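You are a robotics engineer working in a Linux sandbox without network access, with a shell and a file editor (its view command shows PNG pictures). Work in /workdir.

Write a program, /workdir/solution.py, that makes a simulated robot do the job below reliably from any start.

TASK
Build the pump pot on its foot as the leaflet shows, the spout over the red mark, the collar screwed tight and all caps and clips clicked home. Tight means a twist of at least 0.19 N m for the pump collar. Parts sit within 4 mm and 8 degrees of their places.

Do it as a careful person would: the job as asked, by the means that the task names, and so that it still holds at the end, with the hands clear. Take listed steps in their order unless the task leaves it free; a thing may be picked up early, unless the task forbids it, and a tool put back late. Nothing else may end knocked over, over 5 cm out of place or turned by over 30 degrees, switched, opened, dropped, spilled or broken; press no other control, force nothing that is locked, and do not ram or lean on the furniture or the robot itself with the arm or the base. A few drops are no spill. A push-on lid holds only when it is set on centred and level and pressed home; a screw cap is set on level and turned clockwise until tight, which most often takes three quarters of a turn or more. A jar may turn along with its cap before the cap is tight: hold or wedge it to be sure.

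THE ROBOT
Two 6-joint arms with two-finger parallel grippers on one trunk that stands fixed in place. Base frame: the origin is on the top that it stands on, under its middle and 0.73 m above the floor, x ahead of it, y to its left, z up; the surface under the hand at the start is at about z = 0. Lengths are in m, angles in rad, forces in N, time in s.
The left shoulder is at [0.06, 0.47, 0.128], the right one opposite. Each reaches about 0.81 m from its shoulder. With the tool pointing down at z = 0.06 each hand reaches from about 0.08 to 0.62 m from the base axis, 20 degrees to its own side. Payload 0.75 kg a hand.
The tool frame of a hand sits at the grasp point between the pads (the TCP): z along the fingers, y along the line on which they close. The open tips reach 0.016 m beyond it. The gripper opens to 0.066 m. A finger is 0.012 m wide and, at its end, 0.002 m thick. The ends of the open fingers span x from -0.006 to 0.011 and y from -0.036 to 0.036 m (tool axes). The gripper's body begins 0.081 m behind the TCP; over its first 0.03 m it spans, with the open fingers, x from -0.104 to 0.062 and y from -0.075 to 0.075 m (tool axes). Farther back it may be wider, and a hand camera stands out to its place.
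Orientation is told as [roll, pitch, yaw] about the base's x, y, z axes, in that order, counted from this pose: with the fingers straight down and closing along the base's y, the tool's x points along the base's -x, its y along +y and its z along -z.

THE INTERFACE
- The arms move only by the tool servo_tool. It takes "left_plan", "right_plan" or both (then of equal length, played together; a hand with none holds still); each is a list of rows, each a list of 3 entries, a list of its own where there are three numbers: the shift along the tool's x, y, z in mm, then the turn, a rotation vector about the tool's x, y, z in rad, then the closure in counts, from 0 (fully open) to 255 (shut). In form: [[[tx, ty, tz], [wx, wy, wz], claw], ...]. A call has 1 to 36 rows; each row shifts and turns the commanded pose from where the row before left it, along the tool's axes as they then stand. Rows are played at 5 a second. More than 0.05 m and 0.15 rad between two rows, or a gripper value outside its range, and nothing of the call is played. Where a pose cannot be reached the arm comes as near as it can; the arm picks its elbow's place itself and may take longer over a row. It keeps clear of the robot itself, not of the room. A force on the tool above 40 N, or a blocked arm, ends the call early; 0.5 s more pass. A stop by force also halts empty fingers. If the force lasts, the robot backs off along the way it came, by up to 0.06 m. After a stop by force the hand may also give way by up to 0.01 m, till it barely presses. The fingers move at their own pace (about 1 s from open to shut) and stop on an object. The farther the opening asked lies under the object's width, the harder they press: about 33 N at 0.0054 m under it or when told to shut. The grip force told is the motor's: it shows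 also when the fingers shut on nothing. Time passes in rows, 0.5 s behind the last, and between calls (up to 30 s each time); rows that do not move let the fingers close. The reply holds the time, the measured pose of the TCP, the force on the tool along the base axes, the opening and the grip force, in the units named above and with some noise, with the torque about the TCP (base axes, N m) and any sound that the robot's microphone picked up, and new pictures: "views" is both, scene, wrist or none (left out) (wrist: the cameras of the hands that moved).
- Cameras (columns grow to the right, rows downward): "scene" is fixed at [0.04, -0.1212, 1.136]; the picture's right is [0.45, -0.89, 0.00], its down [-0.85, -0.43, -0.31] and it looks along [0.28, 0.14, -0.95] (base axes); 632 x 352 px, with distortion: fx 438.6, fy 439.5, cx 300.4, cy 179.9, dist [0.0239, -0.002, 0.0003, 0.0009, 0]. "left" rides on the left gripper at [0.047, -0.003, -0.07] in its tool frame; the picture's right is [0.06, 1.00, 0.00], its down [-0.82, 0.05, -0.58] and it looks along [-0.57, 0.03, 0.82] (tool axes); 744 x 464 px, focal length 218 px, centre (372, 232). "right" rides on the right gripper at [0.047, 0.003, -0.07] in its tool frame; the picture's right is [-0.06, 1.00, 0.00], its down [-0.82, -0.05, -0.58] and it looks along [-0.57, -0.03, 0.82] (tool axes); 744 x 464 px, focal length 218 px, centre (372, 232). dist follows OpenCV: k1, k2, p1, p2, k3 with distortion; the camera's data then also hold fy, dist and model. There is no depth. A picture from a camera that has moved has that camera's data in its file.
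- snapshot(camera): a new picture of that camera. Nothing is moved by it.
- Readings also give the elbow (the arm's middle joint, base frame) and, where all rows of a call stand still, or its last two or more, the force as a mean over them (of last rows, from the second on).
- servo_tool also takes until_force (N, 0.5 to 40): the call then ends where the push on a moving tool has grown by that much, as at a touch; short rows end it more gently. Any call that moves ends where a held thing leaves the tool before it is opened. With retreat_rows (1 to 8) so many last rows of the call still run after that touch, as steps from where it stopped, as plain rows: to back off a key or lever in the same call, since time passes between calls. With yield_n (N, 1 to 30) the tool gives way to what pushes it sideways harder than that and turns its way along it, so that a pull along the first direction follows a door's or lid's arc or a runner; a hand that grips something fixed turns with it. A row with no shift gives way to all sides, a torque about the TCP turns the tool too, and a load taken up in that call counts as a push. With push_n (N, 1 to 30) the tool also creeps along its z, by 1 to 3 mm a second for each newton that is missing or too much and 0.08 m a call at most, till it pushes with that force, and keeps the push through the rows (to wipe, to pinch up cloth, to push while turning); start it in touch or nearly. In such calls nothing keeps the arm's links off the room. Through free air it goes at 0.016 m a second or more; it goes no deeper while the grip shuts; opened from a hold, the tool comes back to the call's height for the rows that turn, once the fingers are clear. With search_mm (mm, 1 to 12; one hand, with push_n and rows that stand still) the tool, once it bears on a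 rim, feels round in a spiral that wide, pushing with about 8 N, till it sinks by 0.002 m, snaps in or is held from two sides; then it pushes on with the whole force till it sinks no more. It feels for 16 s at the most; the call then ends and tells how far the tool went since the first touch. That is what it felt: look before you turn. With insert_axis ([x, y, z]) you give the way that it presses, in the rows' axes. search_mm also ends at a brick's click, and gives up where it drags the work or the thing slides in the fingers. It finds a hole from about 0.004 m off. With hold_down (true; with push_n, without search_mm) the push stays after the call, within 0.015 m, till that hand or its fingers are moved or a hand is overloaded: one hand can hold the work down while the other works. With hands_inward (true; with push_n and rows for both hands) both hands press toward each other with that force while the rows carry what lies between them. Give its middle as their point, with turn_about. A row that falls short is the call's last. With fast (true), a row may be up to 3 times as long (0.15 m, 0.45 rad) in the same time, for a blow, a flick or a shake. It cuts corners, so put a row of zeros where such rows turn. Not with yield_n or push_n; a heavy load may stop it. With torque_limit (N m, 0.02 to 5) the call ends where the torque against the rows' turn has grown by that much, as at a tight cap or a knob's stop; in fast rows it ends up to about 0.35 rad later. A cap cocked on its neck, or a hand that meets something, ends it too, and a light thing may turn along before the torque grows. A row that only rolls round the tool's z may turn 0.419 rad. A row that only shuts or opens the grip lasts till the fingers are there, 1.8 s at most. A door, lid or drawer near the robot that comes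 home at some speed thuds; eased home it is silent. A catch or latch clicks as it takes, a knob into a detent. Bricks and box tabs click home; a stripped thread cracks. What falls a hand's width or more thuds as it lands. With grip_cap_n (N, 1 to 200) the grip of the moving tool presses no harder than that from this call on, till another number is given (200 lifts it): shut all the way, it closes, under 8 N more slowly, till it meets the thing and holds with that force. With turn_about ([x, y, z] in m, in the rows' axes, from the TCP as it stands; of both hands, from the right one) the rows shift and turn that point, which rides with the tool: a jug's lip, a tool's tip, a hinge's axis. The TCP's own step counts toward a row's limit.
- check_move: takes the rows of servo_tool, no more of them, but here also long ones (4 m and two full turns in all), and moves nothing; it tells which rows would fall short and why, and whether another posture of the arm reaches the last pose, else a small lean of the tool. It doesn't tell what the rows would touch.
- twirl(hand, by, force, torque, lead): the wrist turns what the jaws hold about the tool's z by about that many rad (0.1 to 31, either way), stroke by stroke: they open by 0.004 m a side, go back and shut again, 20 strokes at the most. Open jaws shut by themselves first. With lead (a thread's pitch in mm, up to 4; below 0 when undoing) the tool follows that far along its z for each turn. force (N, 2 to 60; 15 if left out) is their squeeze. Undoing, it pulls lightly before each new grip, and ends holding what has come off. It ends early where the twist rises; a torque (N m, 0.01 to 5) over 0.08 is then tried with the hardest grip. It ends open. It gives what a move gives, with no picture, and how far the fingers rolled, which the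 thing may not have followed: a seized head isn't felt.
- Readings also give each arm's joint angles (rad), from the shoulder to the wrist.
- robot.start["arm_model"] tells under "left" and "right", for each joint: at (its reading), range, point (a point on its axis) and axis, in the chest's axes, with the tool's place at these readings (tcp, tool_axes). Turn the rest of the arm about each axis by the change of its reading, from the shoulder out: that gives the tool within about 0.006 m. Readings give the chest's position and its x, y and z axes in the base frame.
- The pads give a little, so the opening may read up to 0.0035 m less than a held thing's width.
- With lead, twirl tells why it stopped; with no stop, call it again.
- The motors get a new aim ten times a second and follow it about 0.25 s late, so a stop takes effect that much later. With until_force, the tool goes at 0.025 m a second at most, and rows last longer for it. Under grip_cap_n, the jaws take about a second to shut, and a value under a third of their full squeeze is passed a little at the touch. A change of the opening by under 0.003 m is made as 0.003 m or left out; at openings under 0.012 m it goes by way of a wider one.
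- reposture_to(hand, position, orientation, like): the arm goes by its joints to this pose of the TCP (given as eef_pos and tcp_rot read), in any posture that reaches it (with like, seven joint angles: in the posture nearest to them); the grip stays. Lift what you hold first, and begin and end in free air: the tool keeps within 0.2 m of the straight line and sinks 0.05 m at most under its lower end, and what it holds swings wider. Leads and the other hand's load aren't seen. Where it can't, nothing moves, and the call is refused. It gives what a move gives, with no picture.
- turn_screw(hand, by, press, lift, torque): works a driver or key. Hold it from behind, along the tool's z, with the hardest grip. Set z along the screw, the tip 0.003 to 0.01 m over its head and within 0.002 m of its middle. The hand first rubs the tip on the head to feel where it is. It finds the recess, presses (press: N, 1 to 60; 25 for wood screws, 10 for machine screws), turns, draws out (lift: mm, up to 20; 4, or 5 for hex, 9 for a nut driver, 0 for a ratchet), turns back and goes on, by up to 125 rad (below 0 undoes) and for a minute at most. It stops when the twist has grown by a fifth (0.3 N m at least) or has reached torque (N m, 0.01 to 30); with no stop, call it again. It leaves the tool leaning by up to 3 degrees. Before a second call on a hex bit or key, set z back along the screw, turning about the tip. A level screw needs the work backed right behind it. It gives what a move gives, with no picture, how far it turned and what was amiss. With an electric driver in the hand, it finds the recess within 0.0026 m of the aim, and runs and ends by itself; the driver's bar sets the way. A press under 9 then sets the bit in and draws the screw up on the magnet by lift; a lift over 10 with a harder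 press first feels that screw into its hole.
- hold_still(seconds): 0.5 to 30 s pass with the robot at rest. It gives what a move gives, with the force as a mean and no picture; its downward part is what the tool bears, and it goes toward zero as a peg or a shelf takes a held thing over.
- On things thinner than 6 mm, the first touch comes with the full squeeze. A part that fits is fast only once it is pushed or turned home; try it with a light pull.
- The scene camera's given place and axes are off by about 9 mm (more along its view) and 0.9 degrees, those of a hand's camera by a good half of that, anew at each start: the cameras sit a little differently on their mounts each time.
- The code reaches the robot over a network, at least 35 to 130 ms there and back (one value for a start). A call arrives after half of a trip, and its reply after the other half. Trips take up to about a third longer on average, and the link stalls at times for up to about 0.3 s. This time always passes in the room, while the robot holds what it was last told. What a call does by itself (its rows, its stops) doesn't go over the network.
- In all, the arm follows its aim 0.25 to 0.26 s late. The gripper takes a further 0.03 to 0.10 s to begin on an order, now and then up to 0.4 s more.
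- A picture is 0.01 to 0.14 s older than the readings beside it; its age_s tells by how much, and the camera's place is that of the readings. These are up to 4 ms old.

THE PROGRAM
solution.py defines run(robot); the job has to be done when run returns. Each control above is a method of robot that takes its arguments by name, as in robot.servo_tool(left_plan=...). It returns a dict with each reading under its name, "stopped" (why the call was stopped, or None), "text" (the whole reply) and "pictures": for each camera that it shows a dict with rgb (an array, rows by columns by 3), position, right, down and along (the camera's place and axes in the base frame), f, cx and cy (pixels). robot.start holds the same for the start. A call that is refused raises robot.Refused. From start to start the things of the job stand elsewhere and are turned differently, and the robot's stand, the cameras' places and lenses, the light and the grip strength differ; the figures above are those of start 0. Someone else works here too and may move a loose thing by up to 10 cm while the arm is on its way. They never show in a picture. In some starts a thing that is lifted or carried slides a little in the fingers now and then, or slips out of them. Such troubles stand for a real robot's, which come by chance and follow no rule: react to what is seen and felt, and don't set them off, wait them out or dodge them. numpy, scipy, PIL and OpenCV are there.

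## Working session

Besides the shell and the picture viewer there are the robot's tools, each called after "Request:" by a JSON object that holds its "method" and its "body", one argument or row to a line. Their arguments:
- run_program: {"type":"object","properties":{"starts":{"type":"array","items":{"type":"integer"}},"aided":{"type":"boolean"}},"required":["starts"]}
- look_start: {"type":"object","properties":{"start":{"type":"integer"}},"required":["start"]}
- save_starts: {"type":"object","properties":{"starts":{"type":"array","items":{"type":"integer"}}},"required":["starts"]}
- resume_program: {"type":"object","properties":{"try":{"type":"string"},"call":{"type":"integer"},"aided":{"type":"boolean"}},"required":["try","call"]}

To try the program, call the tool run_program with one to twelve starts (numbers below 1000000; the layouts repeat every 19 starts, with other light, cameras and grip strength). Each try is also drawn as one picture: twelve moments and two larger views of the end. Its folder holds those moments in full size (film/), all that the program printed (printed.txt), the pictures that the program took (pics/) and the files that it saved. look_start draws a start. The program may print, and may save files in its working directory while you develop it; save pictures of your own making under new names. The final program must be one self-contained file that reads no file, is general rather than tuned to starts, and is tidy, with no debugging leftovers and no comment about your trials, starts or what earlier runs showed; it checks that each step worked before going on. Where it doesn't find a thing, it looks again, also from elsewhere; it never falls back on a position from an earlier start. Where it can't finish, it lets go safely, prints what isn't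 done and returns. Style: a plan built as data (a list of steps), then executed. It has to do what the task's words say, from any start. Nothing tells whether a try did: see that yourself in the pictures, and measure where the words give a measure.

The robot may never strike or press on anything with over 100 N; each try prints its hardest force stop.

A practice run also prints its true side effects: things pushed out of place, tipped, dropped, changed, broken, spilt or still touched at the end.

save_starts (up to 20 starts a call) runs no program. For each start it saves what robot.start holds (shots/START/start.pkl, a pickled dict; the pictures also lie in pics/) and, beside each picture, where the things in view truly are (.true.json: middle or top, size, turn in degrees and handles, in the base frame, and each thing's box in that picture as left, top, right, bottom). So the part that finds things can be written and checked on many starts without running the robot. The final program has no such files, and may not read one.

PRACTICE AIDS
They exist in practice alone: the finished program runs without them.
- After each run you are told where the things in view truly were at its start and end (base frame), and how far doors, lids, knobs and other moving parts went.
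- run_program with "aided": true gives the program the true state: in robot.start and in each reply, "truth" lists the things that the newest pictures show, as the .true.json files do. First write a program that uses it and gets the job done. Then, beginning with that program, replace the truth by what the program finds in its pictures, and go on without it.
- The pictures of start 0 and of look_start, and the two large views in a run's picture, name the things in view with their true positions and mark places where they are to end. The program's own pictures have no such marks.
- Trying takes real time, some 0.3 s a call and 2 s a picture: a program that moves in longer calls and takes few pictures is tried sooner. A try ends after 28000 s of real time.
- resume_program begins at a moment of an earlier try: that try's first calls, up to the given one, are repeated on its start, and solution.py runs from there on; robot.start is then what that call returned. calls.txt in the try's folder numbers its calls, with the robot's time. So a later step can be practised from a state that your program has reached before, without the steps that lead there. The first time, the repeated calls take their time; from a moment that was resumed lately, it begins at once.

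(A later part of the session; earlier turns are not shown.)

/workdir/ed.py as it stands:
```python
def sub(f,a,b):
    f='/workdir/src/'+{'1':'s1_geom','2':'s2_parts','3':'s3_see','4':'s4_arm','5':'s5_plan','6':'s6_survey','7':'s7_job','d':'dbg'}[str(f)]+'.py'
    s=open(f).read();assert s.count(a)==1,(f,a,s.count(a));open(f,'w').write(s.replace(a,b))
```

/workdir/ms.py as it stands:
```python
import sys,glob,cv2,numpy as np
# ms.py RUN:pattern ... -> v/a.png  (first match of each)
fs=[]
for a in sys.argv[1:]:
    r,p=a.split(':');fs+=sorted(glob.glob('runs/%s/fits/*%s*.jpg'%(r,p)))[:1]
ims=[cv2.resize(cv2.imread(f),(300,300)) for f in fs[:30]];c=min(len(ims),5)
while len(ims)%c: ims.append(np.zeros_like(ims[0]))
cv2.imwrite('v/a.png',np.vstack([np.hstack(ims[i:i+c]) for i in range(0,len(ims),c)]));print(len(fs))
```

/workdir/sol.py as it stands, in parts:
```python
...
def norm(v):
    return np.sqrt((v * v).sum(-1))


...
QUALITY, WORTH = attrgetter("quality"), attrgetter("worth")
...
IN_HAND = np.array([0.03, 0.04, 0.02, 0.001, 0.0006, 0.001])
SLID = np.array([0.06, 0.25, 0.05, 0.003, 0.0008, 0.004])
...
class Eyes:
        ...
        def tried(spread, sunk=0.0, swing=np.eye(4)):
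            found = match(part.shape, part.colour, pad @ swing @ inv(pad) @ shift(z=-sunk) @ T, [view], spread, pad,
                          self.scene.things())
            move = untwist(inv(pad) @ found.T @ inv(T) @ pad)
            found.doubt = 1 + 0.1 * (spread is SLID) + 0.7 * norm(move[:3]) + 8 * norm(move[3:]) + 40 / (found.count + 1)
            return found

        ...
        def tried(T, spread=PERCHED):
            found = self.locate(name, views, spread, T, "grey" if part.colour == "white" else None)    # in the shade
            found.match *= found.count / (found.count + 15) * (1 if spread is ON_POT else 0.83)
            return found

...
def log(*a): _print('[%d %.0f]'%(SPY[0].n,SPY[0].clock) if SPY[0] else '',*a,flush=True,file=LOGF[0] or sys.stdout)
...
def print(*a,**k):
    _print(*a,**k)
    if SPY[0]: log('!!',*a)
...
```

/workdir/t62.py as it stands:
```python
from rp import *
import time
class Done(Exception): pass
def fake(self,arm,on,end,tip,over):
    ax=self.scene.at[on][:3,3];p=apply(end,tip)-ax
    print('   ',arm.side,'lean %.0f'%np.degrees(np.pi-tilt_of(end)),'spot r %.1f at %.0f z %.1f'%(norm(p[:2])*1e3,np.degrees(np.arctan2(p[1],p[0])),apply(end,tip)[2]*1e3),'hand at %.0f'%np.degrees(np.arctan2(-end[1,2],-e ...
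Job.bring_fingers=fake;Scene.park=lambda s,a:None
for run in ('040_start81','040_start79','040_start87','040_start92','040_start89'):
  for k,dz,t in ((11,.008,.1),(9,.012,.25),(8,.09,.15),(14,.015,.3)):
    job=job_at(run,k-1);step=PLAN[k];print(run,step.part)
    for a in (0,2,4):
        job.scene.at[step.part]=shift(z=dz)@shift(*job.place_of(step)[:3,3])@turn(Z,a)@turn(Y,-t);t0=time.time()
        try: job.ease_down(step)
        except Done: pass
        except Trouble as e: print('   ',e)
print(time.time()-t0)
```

```bash
cd /workdir; export OMP_NUM_THREADS=1; ls runs/040_start91/fits | grep '^0864\|^0922\|^0861' ; python ms.py '040_start91:0861_*spout' '040_start91:0864_*spout' '040_start91:0922_*spout'; awk '/===== 13/{f=1} /===== 14/{f=0} f' runs/040_start91/log.txt | grep 'sight spout\|lower\|!!\|heard' | cut -c1-190 | tail -32; for r in runs/040_* runs/039_*; do echo $r $(grep -m2 'sight spout hand' $r/log.txt | sed 's/.*hand m/m/; s/moved.*tilt/tilt/; s/true.*\]/true/'); done
```

```text
0861_282_spout.jpg
0861_282_spout.pkl
0861_283_spout.jpg
0861_283_spout.pkl
0864_284_spout.jpg
0864_284_spout.pkl
0864_285_spout.jpg
0864_285_spout.pkl
0864_286_shoulder.jpg
0864_286_shoulder.pkl
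0922_305_spout.jpg
0922_305_spout.pkl
0922_306_spout.jpg
0922_306_spout.pkl
0922_307_shoulder.jpg
0922_307_shoulder.pkl
3
[1171 1576] fit sight spout hand m0.36 c0.35 n49 moved [ 0.7 24.2 -0.3]° [-0.9 -0.3  3.9]mm mid [316.3 -39.2 184.4] tilt 41.2 true [324. -43. 194.] 47 92.0
[1171 1576] fit sight spout hand m0.33 c0.46 n86 moved [-3.5 20.6  1.3]° [ 3.8 -0.8  1.1]mm mid [311.9 -42.  183.7] tilt 31.8 true [324. -43. 194.] 47 92.0
[1171 1576] fit sight spout hand m0.40 c0.41 n60 moved [-6.1 15.4 -0.2]° [2.8 0.5 2.7]mm mid [314.7 -44.  180.7] tilt 20.2 true [324. -43. 194.] 47 92.0
[1171 1576] fit sight spout hand m0.68 c0.75 n80 moved [-1.9  1.6  1.1]° [-6.8  0.5 -6.8]mm mid [325.3 -48.3 191.2] tilt 5.0 true [324. -43. 194.] 47 92.0
[1171 1576] fit sight spout hand m0.37 c0.49 n51 moved [ 2.5 11.2  0. ]° [3.6 0.  1.6]mm mid [315.2 -54.6 181.8] tilt 25.4 true [324. -43. 194.] 47 92.0
[1171 1576] fit sight spout hand m0.30 c0.56 n67 moved [-0.2 12.3  1.8]° [ 3.7 -0.9 -1.2]mm mid [313.6 -58.1 185.9] tilt 35.4 true [324. -43. 194.] 47 92.0
[1181 1596] lower 3 [ 2.   1.7 15.4] F [ 1.9 -0.2 12.1]
[1221 1661] fit sight spout hand m0.72 c0.64 n121 moved [-0.4  1.7  0.4]° [-0.8 -0.1  0.1]mm mid [325.4 -44.2 196.9] tilt 1.9 true [324. -39. 196.] 1 93.0
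[1221 1661] fit sight spout hand m0.86 c0.85 n103 moved [2.5 8.6 0.3]° [-2.   0.  -0.6]mm mid [325.6 -44.4 197. ] tilt 9.0 true [324. -39. 196.] 1 93.0
[1224 1665] fit sight spout hand m0.89 c0.85 n91 moved [0.2 0.4 0.3]° [ 0.  -0.  -0.2]mm mid [325.3 -46.9 197.9] tilt 0.7 true [324. -42. 196.] 9 94.0
[1224 1665] fit sight spout hand m0.89 c0.85 n91 moved [0.2 0.3 0.3]° [ 0.4  0.  -0.7]mm mid [324.9 -46.9 198.3] tilt 0.5 true [324. -42. 196.] 9 94.0
[1234 1679] lower 3 [-0.4  0.6  3.8] F [-0.2 -1.1  6.5]
[1268 1741] fit sight spout hand m0.79 c0.68 n131 moved [-0.6  2.3  0.6]° [-0.8 -0.1  0.3]mm mid [325.2 -44.2 198.6] tilt 2.5 true [324. -40. 198.] 2 93.0
[1268 1741] fit sight spout hand m0.86 c0.85 n110 moved [2.3 8.1 0.2]° [-2.1 -0.1  0.3]mm mid [325.7 -44.5 198.4] tilt 8.3 true [324. -40. 198.] 2 93.0
[1271 1745] fit sight spout hand m0.87 c0.84 n94 moved [0.1 0.3 0.3]° [ 0.2  0.  -0.4]mm mid [325.7 -47.1 199.1] tilt 0.7 true [324. -42. 198.] 10 93.0
[1271 1745] fit sight spout hand m0.87 c0.84 n95 moved [ 0.1 -0.2  0.3]° [ 1.2  0.1 -1.7]mm mid [324.4 -47.1 200.1] tilt 0.4 true [324. -42. 198.] 10 93.0
[1282 1760] lower 3 [1.4 0.6 6.7] F [-0.7 -2.4  6. ]
[1326 1830] fit sight spout hand m0.68 c0.62 n124 moved [0.3 0.9 0.7]° [-0.4 -0.  -0.1]mm mid [323.9 -48.  196. ] tilt 1.2 true [323. -43. 194.] 1 93.0
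[1326 1830] fit sight spout hand m0.84 c0.83 n103 moved [ 3.5  7.8 -0.2]° [-1.3  0.  -1.3]mm mid [323.9 -48.2 196.3] tilt 8.8 true [323. -43. 194.] 1 93.0
[1329 1834] fit sight spout hand m0.86 c0.84 n90 moved [-0.4  0.1  0.5]° [ 0.1  0.1 -0.1]mm mid [325.4 -48.4 195.7] tilt 0.9 true [325. -43. 194.] 8 93.0
[1329 1834] fit sight spout hand m0.86 c0.85 n89 moved [-0.5 -0.   0.5]° [ 0.3  0.1 -0.4]mm mid [325.1 -48.3 195.9] tilt 0.9 true [325. -43. 194.] 8 93.0
[1336 1847] lower 3 [-0.7 -1.1  6.6] F [-1.6 -5.4  8.8]
[1380 1918] fit sight spout hand m0.79 c0.87 n170 moved [0.6 0.2 0.1]° [-0.2  0.  -1. ]mm mid [322.5 -50.4 203.9] tilt 1.2 true [322. -46. 203.] 2 91.0
[1380 1918] fit sight spout hand m0.79 c0.84 n171 moved [-0.   2.3  0.1]° [-0.5  0.1 -2.5]mm mid [322.4 -50.5 205.6] tilt 2.3 true [322. -46. 203.] 2 91.0
[1382 1920] fit sight spout hand m0.76 c0.89 n188 moved [-0.2  0.3 -0. ]° [-0. -0.  0.]mm mid [323.3 -47.9 203.1] tilt 0.9 true [323. -43. 202.] 2 92.0
[1382 1920] fit sight spout hand m0.76 c0.89 n187 moved [-0.2  0.3 -0. ]° [-0. -0.  0.]mm mid [323.3 -47.9 203.1] tilt 0.9 true [323. -43. 202.] 2 92.0
[1392 1930] lower 4 [ 0.6  0.6 10.8] F [ 6.8  7.8 14.9]
[1395 1932] fit sight spout hand m0.75 c0.89 n196 moved [ 0.2 -0.7  0.2]° [-0.1 -0.1  0.8]mm mid [324.9 -47.7 198.1] tilt 0.7 true [324. -43. 198.] 1 92.0
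[1395 1932] fit sight spout hand m0.78 c0.88 n127 moved [ 0.6 -0.9  0.3]° [-0.1 -0.1  1. ]mm mid [324.9 -47.7 197.8] tilt 1.1 true [324. -43. 198.] 1 92.0
[1409 1944] lower 4 [0.1 0.5 2.1] F [3.5 3.3 9. ]
[1415 1949]   >> heard: snap
[1415 1949] lower 25 [ 0.6 -1.4  0.5] F [-0.2 -2.2 13.4]
runs/040_start77 m0.84 c0.83 n134 tilt 1.3 true 2 -80.0 m0.85 c0.83 n134 tilt 1.7 true 2 -80.0
runs/040_start79 m0.81 c0.83 n140 tilt 2.1 true 1 -89.0 m0.81 c0.83 n140 tilt 2.3 true 1 -89.0
runs/040_start81
runs/040_start82 m0.85 c0.88 n148 tilt 4.3 true 4 -90.0 m0.86 c0.88 n148 tilt 4.7 true 4 -90.0
runs/040_start83 m0.82 c0.79 n87 tilt 4.1 true 3 77.0 m0.83 c0.81 n88 tilt 4.5 true 3 77.0
runs/040_start84
runs/040_start85 m0.92 c0.85 n117 tilt 0.3 true 2 -92.0 m0.93 c0.85 n116 tilt 0.5 true 2 -92.0
runs/040_start87 m0.80 c0.82 n148 tilt 0.3 true 0 -76.0 m0.81 c0.82 n148 tilt 0.2 true 0 -76.0
runs/040_start89 m0.81 c0.86 n136 tilt 1.1 true 1 -67.0 m0.82 c0.86 n136 tilt 1.9 true 1 -67.0
runs/040_start91 m0.73 c0.64 n125 tilt 3.2 true 1 91.0 m0.71 c0.78 n126 tilt 9.8 true 1 91.0
runs/040_start92 m0.78 c0.88 n132 tilt 0.7 true 0 169.0 m0.78 c0.88 n130 tilt 2.4 true 0 169.0
runs/040_start93 m0.88 c0.85 n91 tilt 2.0 true 2 100.0 m0.88 c0.85 n91 tilt 2.0 true 2 100.0
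runs/039_start57 m0.84 c0.86 n136 tilt 2.7 true 2 -89.0 m0.84 c0.86 n136 tilt 3.2 true 2 -89.0
runs/039_start59 m0.80 c0.80 n70 tilt 0.3 true 2 -12.0 m0.85 c0.78 n64 tilt 1.2 true 2 -12.0
runs/039_start61 m0.78 c0.88 n160 tilt 1.0 true 1 -172.0 m0.78 c0.88 n160 tilt 1.0 true 1 -172.0
runs/039_start62 m0.74 c0.90 n160 tilt 0.1 true 1 -92.0 m0.74 c0.90 n160 tilt 0.2 true 1 -92.0
runs/039_start63 m0.85 c0.77 n102 tilt 0.4 true 1 -91.0 m0.85 c0.77 n102 tilt 0.7 true 1 -91.0
runs/039_start64 m0.71 c0.85 n94 tilt 1.7 true 1 83.0 m0.74 c0.86 n97 tilt 5.0 true 1 83.0
runs/039_start66 m0.82 c0.83 n102 tilt 0.8 true 1 -95.0 m0.84 c0.84 n132 tilt 1.3 true 1 -95.0
runs/039_start67 m0.86 c0.81 n135 tilt 2.4 true 4 -89.0 m0.86 c0.82 n135 tilt 2.6 true 4 -89.0
runs/039_start69 m0.74 c0.87 n146 tilt 2.0 true 3 -172.0 m0.71 c0.83 n148 tilt 6.0 true 3 -172.0
runs/039_start70
runs/039_start71 m0.87 c0.87 n113 tilt 2.2 true 1 -83.0 m0.86 c0.86 n113 tilt 3.0 true 1 -83.0
runs/039_start74 m0.81 c0.78 n94 tilt 1.3 true 2 102.0 m0.82 c0.83 n88 tilt 1.4 true 2 102.0
```

View /workdir/v/a.png

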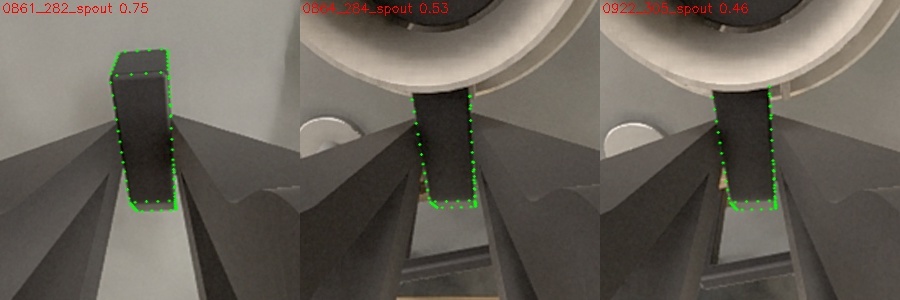

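```bash
cd /workdir; export OMP_NUM_THREADS=1; cat > t63.py <<'E'
import re,glob,sys,numpy as np
from itertools import groupby
pat=re.compile(r'\[(\d+) \d+\] fit (\w+) (.*) hand m([\d.]+) c([\d.]+) n(\d+) moved \[(.*?)\]° \[(.*?)\]mm mid \[(.*?)\] tilt ([\d.]+)(?: true \[(.*?)\] (\d+))?')
for run in sorted(sum((glob.glob('runs/%s_*'%r) for r in sys.argv[1:]),[])):
    R=[m for m in map(pat.match,open(run+'/log.txt')) if m]
    for k,g in groupby(R,lambda m:(m[1],m[3])):
        g=list(g)
        if len(g)<2 or k[1]=='handle': continue
        def w(m,s):
            r=np.radians(np.array(m[7].split(),float));t=np.array(m[8].split(),float)/1e3
            return float(m[4])*float(m[5])/(1+.1*s+.7*np.linalg.norm(r)+8*np.linalg.norm(t)+40/(int(m[6])+1))
        a=g[0];b=max(g[1:],key=lambda m:w(m,1))
        d=np.linalg.norm(np.array(a[7].split(),float)-np.array(b[7].split(),float));e=np.linalg.norm(np.array(a[9].split(),float)-np.array(b[9].split(),float))
        if w(b,1)>w(a,0) and (d>3 or e>1.5): print(run[5:].replace('_start','/'),k[0],a[2],k[1],'| m%s c%s n%s t%s | m%s c%s n%s t%s | true %s'%(a[4],a[5],a[6],a[10],b[4],b[5],b[6],b[10],a[12]),'d%.0f e%.1f ratio %.2f'%(d,e,w(b,1)/w(a,0)),len(g))
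E
python t63.py 039 040; grep -n "QUALITY\|WORTH" src/s3_see.py; grep -n -A14 "class Fit" src/s3_see.py
```

```text
039/57 305 take steel jacket | m0.52 c0.91 n354 t90.2 | m0.63 c0.93 n350 t90.1 | true 91 d1 e2.1 ratio 1.12 2
039/57 461 take trim band | m0.26 c0.37 n528 t0.4 | m0.75 c0.93 n488 t16.8 | true 17 d9 e14.2 ratio 6.16 15
039/57 466 sight trim band | m0.36 c0.68 n487 t4.9 | m0.65 c0.93 n518 t14.6 | true 15 d5 e6.9 ratio 2.17 15
039/59 465 take trim band | m0.21 c0.28 n542 t1.1 | m0.71 c0.96 n467 t22.3 | true 22 d15 e17.5 ratio 9.27 15
039/59 468 sight trim band | m0.37 c0.58 n452 t1.8 | m0.75 c0.86 n504 t16.8 | true 17 d10 e12.1 ratio 2.61 15
039/61 312 sight steel jacket | m0.38 c0.91 n242 t1.0 | m0.69 c0.93 n295 t7.8 | true 8 d9 e10.2 ratio 1.62 2
039/62 595 take neck seal | m0.32 c0.84 n341 t5.8 | m0.63 c0.95 n363 t13.0 | true 13 d8 e2.0 ratio 1.93 2
039/64 846 take spout | m0.77 c0.77 n193 t90.5 | m0.77 c0.91 n194 t85.2 | true 90 d5 e1.2 ratio 1.05 2
039/64 1323 sight spout | m0.60 c0.81 n109 t0.6 | m0.77 c0.81 n81 t3.8 | true 1 d4 e3.0 ratio 1.07 2
039/66 283 take glass liner | m0.31 c0.91 n436 t1.4 | m0.54 c0.95 n427 t1.4 | true 1 d2 e9.1 ratio 1.61 2
039/66 377 take steel jacket | m0.54 c0.94 n298 t90.1 | m0.63 c0.95 n336 t89.9 | true 90 d2 e4.7 ratio 1.07 2
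039/67 788 take spout | m0.74 c0.77 n182 t89.4 | m0.74 c0.91 n182 t84.4 | true 90 d5 e1.0 ratio 1.05 2
039/67 884 sight bellows | m0.36 c0.26 n324 t3.1 | m0.83 c0.37 n313 t1.2 | true 2 d4 e6.1 ratio 3.06 41
039/69 708 put_down spout | m0.58 c0.87 n164 t90.5 | m0.71 c0.84 n164 t91.9 | true 92 d6 e0.9 ratio 1.04 2
039/70 347 sight steel jacket | m0.38 c0.91 n296 t2.3 | m0.59 c0.93 n400 t28.0 | true 5 d8 e28.4 ratio 1.40 15
040/79 301 take steel jacket | m0.60 c0.94 n275 t90.5 | m0.68 c0.95 n303 t90.4 | true 90 d0 e2.1 ratio 1.06 2
040/83 884 take spring | m0.62 c0.92 n191 t1.1 | m0.70 c0.90 n207 t1.7 | true 1 d1 e4.8 ratio 1.00 2
040/84 570 take neck seal | m0.41 c0.75 n385 t11.2 | m0.72 c0.94 n383 t17.3 | true 17 d9 e2.9 ratio 1.90 2
040/87 311 take steel jacket | m0.49 c0.93 n371 t89.2 | m0.62 c0.91 n397 t89.4 | true 89 d1 e6.5 ratio 1.14 41
040/87 890 take spout | m0.79 c0.71 n175 t90.4 | m0.77 c0.82 n175 t85.4 | true 90 d5 e1.5 ratio 1.00 2
040/91 286 take steel jacket | m0.44 c0.92 n297 t90.9 | m0.58 c0.94 n351 t90.0 | true 90 d1 e3.7 ratio 1.23 2
040/91 803 sight spout | m0.73 c0.64 n125 t3.2 | m0.71 c0.78 n126 t9.8 | true 1 d7 e2.2 ratio 1.04 2
040/91 819 put_down spout | m0.74 c0.90 n156 t3.0 | m0.87 c0.90 n189 t5.9 | true 8 d6 e0.7 ratio 1.09 2
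040/91 864 sight spout | m0.75 c0.70 n128 t3.4 | m0.84 c0.87 n108 t8.8 | true 0 d6 e0.5 ratio 1.19 2
040/91 884 put_down spout | m0.76 c0.85 n164 t1.4 | m0.85 c0.88 n162 t6.2 | true 9 d5 e0.7 ratio 1.03 2
040/91 922 sight spout | m0.72 c0.64 n131 t2.1 | m0.84 c0.86 n112 t10.0 | true 1 d8 e0.9 ratio 1.31 2
040/91 1069 sight spout | m0.74 c0.67 n128 t1.2 | m0.85 c0.86 n108 t7.1 | true 2 d6 e0.8 ratio 1.25 2
040/91 1131 sight spout | m0.44 c0.58 n154 t2.4 | m0.61 c0.80 n98 t13.8 | true 25 d13 e3.7 ratio 1.46 2
040/91 1134 sight spout | m0.59 c0.65 n97 t2.3 | m0.57 c0.68 n181 t5.6 | true 20 d6 e7.5 ratio 1.03 2
040/91 1171 sight spout | m0.50 c0.72 n80 t3.7 | m0.74 c0.75 n133 t40.5 | true 47 d3 e6.7 ratio 1.59 41
040/91 1174 put_down spout | m0.45 c0.59 n162 t0.5 | m0.49 c0.71 n124 t23.0 | true 45 d12 e3.1 ratio 1.04 41
040/91 1221 sight spout | m0.72 c0.64 n121 t1.9 | m0.86 c0.85 n103 t9.0 | true 1 d7 e0.3 ratio 1.34 2
040/91 1227 put_down spout | m0.76 c0.90 n156 t1.8 | m0.86 c0.89 n188 t7.4 | true 9 d6 e1.1 ratio 1.02 2
040/91 1268 sight spout | m0.79 c0.68 n131 t2.5 | m0.86 c0.85 n110 t8.3 | true 2 d6 e0.6 ratio 1.15 2
040/91 1326 sight spout | m0.68 c0.62 n124 t1.2 | m0.84 c0.83 n103 t8.8 | true 1 d8 e0.4 ratio 1.38 2
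040/92 315 take steel jacket | m0.54 c0.82 n348 t90.1 | m0.62 c0.88 n360 t90.2 | true 90 d0 e2.0 ratio 1.13 2
040/92 466 take trim band | m0.32 c0.41 n532 t1.8 | m0.71 c0.93 n462 t18.8 | true 18 d13 e11.9 ratio 4.03 41
040/92 471 sight trim band | m0.36 c0.69 n457 t3.1 | m0.67 c0.91 n482 t12.3 | true 13 d5 e8.2 ratio 2.19 41
040/93 1002 take collar | m0.55 c0.92 n372 t6.3 | m0.78 c0.93 n356 t8.6 | true 9 d15 e1.2 ratio 1.26 2
157:QUALITY, WORTH = attrgetter("quality"), attrgetter("worth")
141:class Fit:
142-    T: np.ndarray
143-    match: float = 0.0      # the share of the edges that the pictures bear out
144-    count: int = 0          # how many edge points were in view
145-    colour: float = 0.0     # the share of them that have the part's colour
146-    doubt: float = 1.0      # how much better than a likely pose this one has to fit
147-
148-    @property
149-    def quality(self):
150-        return self.match * self.colour
151-
152-    @property
153-    def worth(self):
154-        return self.quality / self.doubt
155-
```

```bash
cd /workdir; export OMP_NUM_THREADS=1; cat > e61.py <<'E'
from ed import sub
sub(6,'''        fits = [tried(IN_HAND * [1, 0.1, 1, 0.3, 1, 0.3])] if part.edgewise else [tried(IN_HAND), tried(SLID)]
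        if max(fits, key=WORTH).match < 0.52 and not part.edgewise:
''','''        fits = [tried(IN_HAND * [1, 0.1, 1, 0.3, 1, 0.3] if part.edgewise else IN_HAND)]
        if fits[0].match < 0.65 and not part.edgewise:
            fits.append(tried(SLID))
        if max(fits, key=WORTH).match < 0.52 and not part.edgewise:
''')
E
python e61.py; awk '/===== 18/{f=1} /===== 20/{f=0} f' runs/040_start91/log.txt | grep -v '   at \|settle\|review\|jaws' | cut -c1-200 | awk '/check_home/{n++; if(n%14>2) next} {print}' | head -50; awk '/===== 21/{f=1} /===== 22/{f=0} f' runs/040_start77/log.txt | grep -v '   at \|settle\|review\|jaws' | cut -c1-200 | grep -v 'fit handle hand' | head -90
```

```text
[1600 2156] ===== 18 screw collar
[1606 2170] fit approach shoulder  m0.67 c0.72 n416 moved [ 0.7 -0.4 -0. ]° [ 0.   0.2 -0.6]mm mid [270.2 -50.  181.5] tilt 0.8 true [270. -46. 181.] 0 92.0
[1611 2175] fit approach shoulder  m0.63 c0.77 n445 moved [-0.1 -0.1  0. ]° [ 0.  -0.1 -0.2]mm mid [270.2 -50.  181.3] tilt 0.8 true [270. -46. 181.] 0 92.0
[1620 2185] fit approach collar  m0.80 c0.78 n185 moved [0.2 0.2 0. ]° [ 0.8 -1.7  1.2]mm mid [271.4 -52.5 229.8] tilt 0.3 true [271. -48. 229.] 0 32.0
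[1623 2188] fit approach collar  m0.81 c0.72 n214 moved [-0.   0.2  0. ]° [ 0.4 -0.5  0.2]mm mid [271.8 -53.  230.1] tilt 0.4 true [271. -48. 229.] 0 32.0
[1820 2389] screwed 16.62500000000003 [-0.0, -0.02, 0.04, -0.02, -0.07, -0.01, -0.11, -0.06, -0.14, -0.09, -0.02, 0.02, 0.03, -0.1, 0.07, -0.0, -0.08, -0.12, -0.08, -0.1, -0.03, -0.02, -0.01, -0.09, -
[1829 2398] fit check_home collar  m0.75 c0.85 n252 moved [-0.   0.1 -0. ]° [ 0.8 -4.5  0.8]mm mid [271.4 -54.1 223.5] tilt 0.1 true [271. -49. 223.] 0 31.0
[1829 2398] fit check_home collar  m0.75 c0.84 n253 moved [-0.1  0.2 -0. ]° [ 0.7 -4.5  1.2]mm mid [271.3 -54.1 223.8] tilt 0.2 true [271. -49. 223.] 0 31.0
[1837 2419] fit check_home collar  m0.38 c0.77 n526 moved [0.9 4.6 0.3]° [-0.2 -1.4  3. ]mm mid [273.4 -53.9 214.8] tilt 27.4 true [271. -49. 223.] 0 31.0
[1837 2419] !! FALSE ALARM the collar does not sit in its place
[1837 2419] !! screw collar: the collar does not sit in its place
[1847 2446] fit approach shoulder  m0.65 c0.73 n386 moved [ 0.1  0.4 -0.7]° [ 0.9 -3.   0.9]mm mid [271.2 -53.  182.2] tilt 0.7 true [271. -49. 181.] 0 90.0
[1850 2449] fit approach shoulder  m0.59 c0.74 n450 moved [-0.4  0.1 -0.2]° [ 0.2 -0.1  0.1]mm mid [271.3 -53.1 182.3] tilt 0.3 true [271. -49. 181.] 0 90.0
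[1861 2462] fit approach collar  m0.77 c0.79 n168 moved [ 0. -0. -0.]° [ 0.7 -0.5  0.2]mm mid [272.  -54.6 223.6] tilt 0.3 true [272. -50. 223.] 0 30.0
[1865 2466] fit approach collar  m0.81 c0.72 n210 moved [-0.1  0.   0. ]° [ 0.3 -0.1  0.3]mm mid [272.3 -54.7 223.9] tilt 0.3 true [272. -50. 223.] 0 30.0
[1879 2478] screwed 0.17500000000000002 [0.69, 0.65]
[1888 2488] fit check_home collar  m0.80 c0.83 n251 moved [0.  0.2 0. ]° [ 0.7 -1.5  0.9]mm mid [272.  -54.3 223.5] tilt 0.2 true [272. -50. 223.] 0 29.0
[1888 2488] fit check_home collar  m0.80 c0.83 n253 moved [-0.1  0.1  0. ]° [ 0.7 -1.6  1.3]mm mid [272.  -54.5 223.9] tilt 0.2 true [272. -50. 223.] 0 29.0
[1888 2488] == checkpoint 18 TRUE [272. -50. 223.]
[1888 2488] ===== 19 fit press cap
[1888 2488] next_move press cap right w42 cost 1.6 pitch 15 stop None
[1894 2500] fit approach press cap  m0.71 c0.92 n179 moved [-0.3 -0.3  0. ]° [ 0.5 -0.1  0.7]mm mid [ 455.8 -357.3    7.5] tilt 0.4
[1899 2505] fit approach press cap  m0.02 c0.00 n229 moved [0. 0. 0.]° [ 0.1 -0.4 -0. ]mm mid [ 455.9 -357.7    7.5] tilt 0.4
[1899 2505] !! fit press cap: the press cap is not where it was
[1910 2529] find press cap m0.79 c0.88 [ 410.3 -419.3    6.2] tilt 0 
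[1910 2529] next_move press cap right w42 cost 1.8 pitch 15 stop None
[1914 2534] fit approach press cap  m0.70 c0.91 n183 moved [-0.3 -0.2 -0.1]° [ 0.9 -0.2  0.9]mm mid [ 411.2 -419.5    7.1] tilt 0.5
[1921 2540] fit approach press cap  m0.70 c0.91 n230 moved [-0.1 -0.1 -0. ]° [0.1 0.3 0.3]mm mid [ 411.3 -419.2    7.4] tilt 0.6
[1932 2551] fit take press cap hand m0.75 c0.87 n270 moved [ 0.4  0.3 -0. ]° [ 0.7  0.8 -1.5]mm mid [ 410.6 -420.8   55.2] tilt 0.6
[1932 2551] fit take press cap hand m0.75 c0.86 n270 moved [ 0.4  0.4 -0. ]° [ 0.7  0.8 -1.7]mm mid [ 410.6 -420.8   55.3] tilt 0.6
[1935 2559] fit sight press cap hand m0.80 c0.87 n270 moved [-0.2  0.5  0. ]° [ 0.2  0.1 -0.2]mm mid [276.1 -50.5 261.7] tilt 1.4
[1935 2559] fit sight press cap hand m0.80 c0.87 n271 moved [-0.2  0.5  0.1]° [ 0.2  0.1 -0.2]mm mid [276.1 -50.6 261.7] tilt 1.4
[1935 2559] fit sight collar  m0.85 c0.84 n237 moved [ 0.2  0.2 -0. ]° [ 0.3 -0.1  0.9]mm mid [272.3 -54.4 223.6] tilt 0.3 true [272. -50. 223.] 0 29.0
[1938 2562] fit sight press cap hand m0.81 c0.89 n271 moved [ 0. -0. -0.]° [-0. -0. -0.]mm mid [276.4 -51.  261.9] tilt 1.0
[1938 2562] fit sight press cap hand m0.81 c0.89 n271 moved [-0. -0. -0.]° [ 0. -0. -0.]mm mid [276.4 -51.1 261.9] tilt 1.0
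[1938 2562] fit sight collar  m0.85 c0.79 n238 moved [ 0.2  0.3 -0. ]° [ 0.3 -0.1  1.1]mm mid [272.3 -54.4 223.7] tilt 0.4 true [272. -50. 223.] 0 29.0
[1953 2575] lower 4 [-0.1 -0.5  1.5] F [ 2.2  4.2 13.9]
[1955 2576]   >> heard: snap
[1955 2576] lower 27 [-0.3 -0.5  1.3] F [-1.  -0.5  6.5]
[1959 2581] == checkpoint 19 TRUE
[1301 1565] ===== 21 fit handle
[1301 1565] next_move handle left w12 cost 1.6 pitch 25 stop None
[1309 1586] fit approach handle  m0.72 c0.88 n386 moved [ 0.3  0.2 -0.1]° [-1.7  2.6  0.1]mm mid [474.6 101.4  71.4] tilt 0.8 true [473.  99.  72.] 0 -76.0
[1312 1589] fit approach handle  m0.65 c0.89 n449 moved [ 0.2 -0.3  0.3]° [ 0.8 -0.4  0. ]mm mid [475.4 101.   71.4] tilt 0.6 true [473.  99.  72.] 0 -76.0
[1322 1599] fit take handle hand m0.64 c0.88 n459 moved [0.2 0.  0.3]° [-0.1 -0.8 -0.1]mm mid [474.2 101.9 136.5] tilt 1.0 true [472. 101. 137.] 0 -76.0
[1325 1606] fit sight handle hand m0.61 c0.93 n462 moved [ 0.1  0.1 -0.4]° [ 0.2  0.1 -0.2]mm mid [273.8  59.6 257.4] tilt 0.3 true [271.  59. 258.] 1 -81.0
[1325 1606] fit sight shoulder  m0.80 c0.50 n62 moved [0.1 0.3 0. ]° [ 0.4  1.1 -0.3]mm mid [323.7  67.7 181.4] tilt 0.8 true [319.  68. 181.] 0 -82.0
[1330 1621] fit shoulder  m0.57 c0.66 n332 moved [-1.2  0.6 -0.3]° [-0.4 -1.8  0.1]mm mid [323.1  66.  181.8] tilt 1.0 true [319.  68. 181.] 0 -82.0
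[1339 1639] fit sight handle hand m0.61 c0.88 n456 moved [ 0.6  0.  -0.5]° [-0.1 -0.4 -0.2]mm mid [322.4  68.2 255.8] tilt 0.7 true [320.  68. 255.] 0 -82.0
[1339 1639] fit sight shoulder  m0.80 c0.61 n134 moved [-0.1 -0.3  1.4]° [-0.2  1.   1.6]mm mid [323.2  67.6 183.3] tilt 0.6 true [319.  68. 181.] 0 -82.0
[1344 1648] fit shoulder  m0.61 c0.68 n355 moved [-0.7  0.3  0.1]° [-0.4 -1.  -0.4]mm mid [323.   66.5 181.4] tilt 0.5 true [319.  68. 181.] 0 -82.0
[1364 1664] lower 4 [ 1.5 -0.5  8.3] F [ 1.3 -0.5 15.9]
[1367 1666] fit sight handle hand m0.58 c0.90 n441 moved [ 0.2 -0.1 -0.4]° [-0.4 -0.7 -0.2]mm mid [323.3  68.4 254.7] tilt 0.4 true [321.  66. 254.] 2 -80.0
[1367 1666] fit sight shoulder  m0.80 c0.64 n145 moved [-0.1 -0.1 -0.3]° [0.  0.8 1.8]mm mid [323.4  67.4 183.5] tilt 0.5 true [319.  68. 181.] 0 -82.0
[1370 1669] fit shoulder  m0.58 c0.66 n349 moved [-0.7  0.4  1.2]° [-0.4 -0.8 -0.4]mm mid [323.   66.6 181.3] tilt 0.6 true [319.  68. 181.] 0 -82.0
[1381 1678] lower 4 [ 0.7 -1.1 10.9] F [ 2.1 -0.9 11.1]
[1384 1681] fit shoulder  m0.60 c0.67 n353 moved [-0.7  0.2 -0. ]° [-0.2 -1.1 -0.2]mm mid [323.3  66.2 181.6] tilt 0.4 true [320.  68. 181.] 0 -82.0
[1394 1690] lower 4 [-1.   0.5 11.6] F [-0.4 -1.9  7.7]
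[1397 1692] fit shoulder  m0.60 c0.68 n358 moved [-0.6  0.2 -0.2]° [-0.4 -0.8 -0.2]mm mid [323.1  66.5 181.5] tilt 0.4 true [320.  68. 181.] 0 -82.0
[1405 1699] lower 4 [-1.  -0.6 11.6] F [ 3.4 -6.4  6.8]
[1408 1702] fit sight handle hand m0.58 c0.91 n483 moved [ 0.6  0.  -0.3]° [-0.3 -1.1 -0.2]mm mid [321.7  67.3 255.5] tilt 0.4 true [319.  68. 256.] 1 -80.0
[1408 1702] fit sight shoulder  m0.81 c0.64 n155 moved [-0.1 -0.2 -1.3]° [0.1 0.3 1.8]mm mid [323.4  66.9 183.5] tilt 0.5 true [320.  68. 181.] 0 -82.0
[1411 1704] fit shoulder  m0.60 c0.67 n359 moved [-0.7  0.2  1.2]° [-0.5 -0.5 -0.2]mm mid [323.   66.4 181.5] tilt 0.4 true [320.  68. 181.] 0 -82.0
[1424 1715] lower 4 [ 0.1 -0.6 10.6] F [ 1.  -0.2 12.3]
[1427 1718] fit shoulder  m0.59 c0.69 n362 moved [-0.6  0.3 -0.3]° [-0.7 -0.5 -0.1]mm mid [322.8  66.3 181.6] tilt 0.5 true [320.  68. 181.] 0 -82.0
[1437 1726] lower 4 [-0.3 -1.7 10.9] F [ 0.9 -0.1  7. ]
[1440 1729] fit shoulder  m0.60 c0.68 n365 moved [-0.7  0.2  0.2]° [-0.7 -0.7  0.1]mm mid [322.9  66.2 181.8] tilt 0.4 true [319.  68. 181.] 0 -82.0
[1451 1738] lower 4 [ 0.9 -0.8 11. ] F [ 2.4 -3.1 12.4]
[1456 1748] !! fit handle: the handle does not go into its place
[1480 1806] fit sight handle hand m0.62 c0.87 n483 moved [ 0.1  0.1 -0.2]° [-0.5 -1.8  0.1]mm mid [270.1  55.  257.3] tilt 0.2 true [267.  55. 251.] 1 -81.0
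[1480 1806] fit sight shoulder  m0.80 c0.58 n84 moved [-0.6  0.3 -0. ]° [1.4 1.6 0.6]mm mid [323.7  67.1 182.3] tilt 0.5 true [319.  68. 181.] 0 -82.0
[1483 1815] fit shoulder  m0.55 c0.59 n329 moved [-1.   0.9 -0.8]° [ 0.2 -0.7 -0.6]mm mid [323.7  66.  181.1] tilt 1.1 true [319.  68. 181.] 0 -82.0
[1490 1828] fit sight handle hand m0.61 c0.89 n482 moved [ 0.3  0.1 -0.7]° [ 0.  -0.4 -0.2]mm mid [323.1  66.  257.1] tilt 0.5 true [320.  66. 255.] 1 -81.0
[1490 1828] fit sight shoulder  m0.77 c0.64 n158 moved [ 0.1 -0.4  0.9]° [0.9 1.3 1.8]mm mid [323.2  66.9 183.5] tilt 0.8 true [319.  68. 181.] 0 -82.0
[1497 1843] fit shoulder  m0.57 c0.66 n401 moved [-0.6  0.3 -2.1]° [-0.6 -0.9  0. ]mm mid [323.   66.  181.7] tilt 0.5 true [319.  68. 181.] 0 -82.0
[1509 1853] lower 4 [ 0.3 -0.4  9.8] F [ 1.8 -1.7  9. ]
[1512 1856] fit sight handle hand m0.54 c0.91 n475 moved [0.6 0.  0.3]° [-0.1 -0.1 -0.1]mm mid [321.8  67.9 256.8] tilt 0.5 true [319.  70. 256.] 2 -84.0
[1512 1856] fit sight shoulder  m0.76 c0.61 n159 moved [-0.  -0.3  2.3]° [1.1 2.1 1.8]mm mid [323.4  67.6 183.5] tilt 0.6 true [320.  68. 181.] 0 -82.0
[1515 1859] fit shoulder  m0.59 c0.62 n392 moved [-0.5  0.3  0.1]° [-0.7 -1.5  0.3]mm mid [323.   66.1 182. ] tilt 0.6 true [320.  68. 181.] 0 -82.0
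[1524 1867] lower 4 [-0.5 -0.3 10.6] F [ 4.7 -5.4  8. ]
[1527 1869] fit shoulder  m0.56 c0.63 n394 moved [-0.6  0.3 -0.1]° [-0.9 -1.7  0.2]mm mid [322.8  65.9 181.9] tilt 0.5 true [320.  68. 181.] 0 -82.0
[1535 1876] lower 4 [-0.  -1.3 10.8] F [ 0.4 -0.5  6.8]
[1538 1879] fit shoulder  m0.57 c0.65 n388 moved [-0.5  0.3  1.8]° [-0.5 -1.9  0.1]mm mid [323.2  65.8 181.8] tilt 0.5 true [320.  68. 181.] 0 -82.0
[1548 1887] lower 4 [ 0.  -0.6 10.4] F [ 4.6 -5.5  6.9]
[1551 1890] fit sight handle hand m0.57 c0.92 n454 moved [ 0.7  0.1 -0.7]° [-0.1 -0.3 -0. ]mm mid [321.8  69.6 256.5] tilt 0.6 true [319.  70. 257.] 1 -79.0
[1551 1890] fit sight shoulder  m0.79 c0.63 n154 moved [-0.2 -0.2 -1.8]° [1.1 1.6 1.8]mm mid [323.4  67.2 183.5] tilt 0.4 true [320.  68. 181.] 0 -82.0
[1554 1893] fit shoulder  m0.56 c0.66 n400 moved [-0.4  0.3 -0.5]° [-0.8 -1.5  0.3]mm mid [322.7  65.6 182. ] tilt 0.5 true [320.  68. 181.] 0 -82.0
[1565 1902] lower 4 [-0.5 -1.1 10.5] F [ 4.4 -5.6  6.9]
[1568 1905] fit shoulder  m0.57 c0.65 n390 moved [-0.6  0.3  0.5]° [-0.8 -1.3  0.2]mm mid [322.7  65.7 181.9] tilt 0.5 true [320.  68. 181.] 0 -82.0
[1586 1919] lower 4 [ 1.2 -0.4  0.1] F [ 4.4 -2.8 17.7]
[1594 1925]   >> heard: snap
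[1594 1925] lower 30 [ 0.7  0.8 -1.2] F [ 1.9 -1.9 26.1]
[1602 1942] == checkpoint 21 TRUE [319.  68. 228.]
```

```bash
cd /workdir; export OMP_NUM_THREADS=1; for p in 13 21 10 17 19 14 15 16; do echo -n "step $p: "; for r in runs/040_* runs/039_*; do echo -n "$(awk "/===== $p /{f=1} /===== $((p+1)) /{f=0} f" $r/log.txt | grep -c 'lower 4 ') "; done; echo; done; cat src/s[0-9]*.py src/dbg.py > sol.py; sed -i "s/for run in ('040_start81',/for run in (/" t62.py; python t62.py
```

```text
step 13: 1 3 0 2 1 0 2 1 4 11 1 2 1 1 1 1 1 0 1 1 1 0 1 1 
step 21: 13 2 0 1 1 0 3 1 1 1 1 1 0 0 0 0 0 0 0 0 0 0 0 0 
step 10: 1 1 1 1 1 0 1 1 1 1 1 1 1 1 1 1 1 1 1 1 1 0 1 1 
step 17: 1 1 0 1 1 0 1 1 1 1 1 1 0 0 0 0 0 0 0 0 0 0 0 0 
step 19: 1 1 0 1 1 0 1 1 1 1 1 1 1 1 6 0 64 0 0 1 2 0 1 0 
step 14: 1 1 0 1 1 0 1 1 1 1 1 1 1 1 1 1 1 0 64 1 1 0 3 1 
step 15: 1 5 0 1 1 0 1 1 1 1 1 1 1 1 1 1 1 0 0 1 1 0 1 1 
step 16: 1 1 0 1 1 0 1 1 2 1 1 1 1 1 1 2 1 0 0 1 1 0 1 93 
040_start79 riser tube
    left lean 10 spot r 1.8 at -61 z 186.0 hand at 145 over 19
    left lean 24 spot r 10.8 at 12 z 186.0 hand at 170 over 19
    left lean 17 spot r 3.4 at -122 z 186.0 hand at 94 over 19
040_start79 neck seal
    left lean 28 spot r 23.6 at 4 z 160.0 hand at 60 over 28
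    left lean 24 spot r 23.6 at 106 z 160.0 hand at 94 over 28
    right lean 29 spot r 23.6 at -134 z 160.0 hand at -134 over 28
040_start79 trim band
    left lean 32 spot r 56.2 at 17 z 138.0 hand at 62 over 31
    left lean 21 spot r 56.2 at 115 z 138.0 hand at 76 over 31
    right lean 22 spot r 56.2 at -130 z 138.0 hand at -107 over 31
040_start79 bellows
    left lean 24 spot r 13.1 at 18 z 216.7 hand at 64 over 29
    left lean 16 spot r 13.1 at 114 z 216.7 hand at 142 over 29
    left lean 22 spot r 13.1 at -132 z 216.7 hand at 173 over 29
040_start87 riser tube
    right lean 14 spot r 4.3 at 32 z 186.0 hand at -143 over 19
    right lean 17 spot r 1.2 at 118 z 186.0 hand at -92 over 19
    right lean 18 spot r 6.0 at 125 z 186.0 hand at -91 over 19
040_start87 neck seal
    right lean 32 spot r 23.6 at -9 z 160.0 hand at -64 over 28
    left lean 24 spot r 23.6 at 117 z 160.0 hand at 91 over 28
    right lean 26 spot r 23.6 at -128 z 160.0 hand at -125 over 28
040_start87 trim band
    right lean 25 spot r 56.2 at -27 z 138.0 hand at -74 over 31
    left lean 22 spot r 56.2 at 117 z 138.0 hand at 111 over 31
    right lean 24 spot r 56.2 at -134 z 138.0 hand at -134 over 31
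040_start87 bellows
    right lean 34 spot r 13.1 at -31 z 216.7 hand at -80 over 29
    left lean 24 spot r 13.1 at 115 z 216.7 hand at 94 over 29
    right lean 22 spot r 13.1 at -127 z 216.7 hand at -163 over 29
040_start92 riser tube
    left lean 16 spot r 5.1 at -38 z 186.0 hand at 137 over 19
    left lean 19 spot r 6.0 at -100 z 186.0 hand at 79 over 19
    left lean 13 spot r 2.9 at -140 z 186.0 hand at 82 over 19
040_start92 neck seal
    left lean 16 spot r 23.6 at 10 z 160.0 hand at 60 over 28
    left lean 24 spot r 23.6 at 111 z 160.0 hand at 103 over 28
    right lean 21 spot r 23.6 at -125 z 160.0 hand at -135 over 28
040_start92 trim band
    left lean 27 spot r 56.2 at 7 z 138.0 hand at 63 over 31
    left lean 20 spot r 56.2 at 106 z 138.0 hand at 125 over 31
    right lean 24 spot r 56.2 at -124 z 138.0 hand at -95 over 31
040_start92 bellows
    left lean 30 spot r 13.1 at 17 z 216.7 hand at 71 over 29
    left lean 16 spot r 13.1 at 114 z 216.7 hand at 76 over 29
    right lean 22 spot r 13.1 at -130 z 216.7 hand at -112 over 29
040_start89 riser tube
    right lean 0 spot r 1.2 at -42 z 186.0 hand at 15 over 19
    right lean 0 spot r 1.2 at -143 z 186.0 hand at -161 over 19
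    right lean 1 spot r 1.2 at -158 z 186.0 hand at -129 over 19
040_start89 neck seal
    right lean 20 spot r 23.6 at -6 z 160.0 hand at -35 over 28
    left lean 25 spot r 23.6 at 111 z 160.0 hand at 143 over 28
    right lean 23 spot r 23.6 at -137 z 160.0 hand at -156 over 28
040_start89 trim band
    right lean 27 spot r 56.2 at -9 z 138.0 hand at -46 over 31
    left lean 24 spot r 56.2 at 113 z 138.0 hand at 116 over 31
    right lean 22 spot r 56.2 at -135 z 138.0 hand at -121 over 31
040_start89 bellows
    right lean 5 spot r 13.1 at -19 z 216.7 hand at -73 over 29
    right lean 19 spot r 13.1 at 146 z 216.7 hand at -163 over 29
    right lean 18 spot r 13.1 at -131 z 216.7 hand at 174 over 29
0.9995901584625244
```

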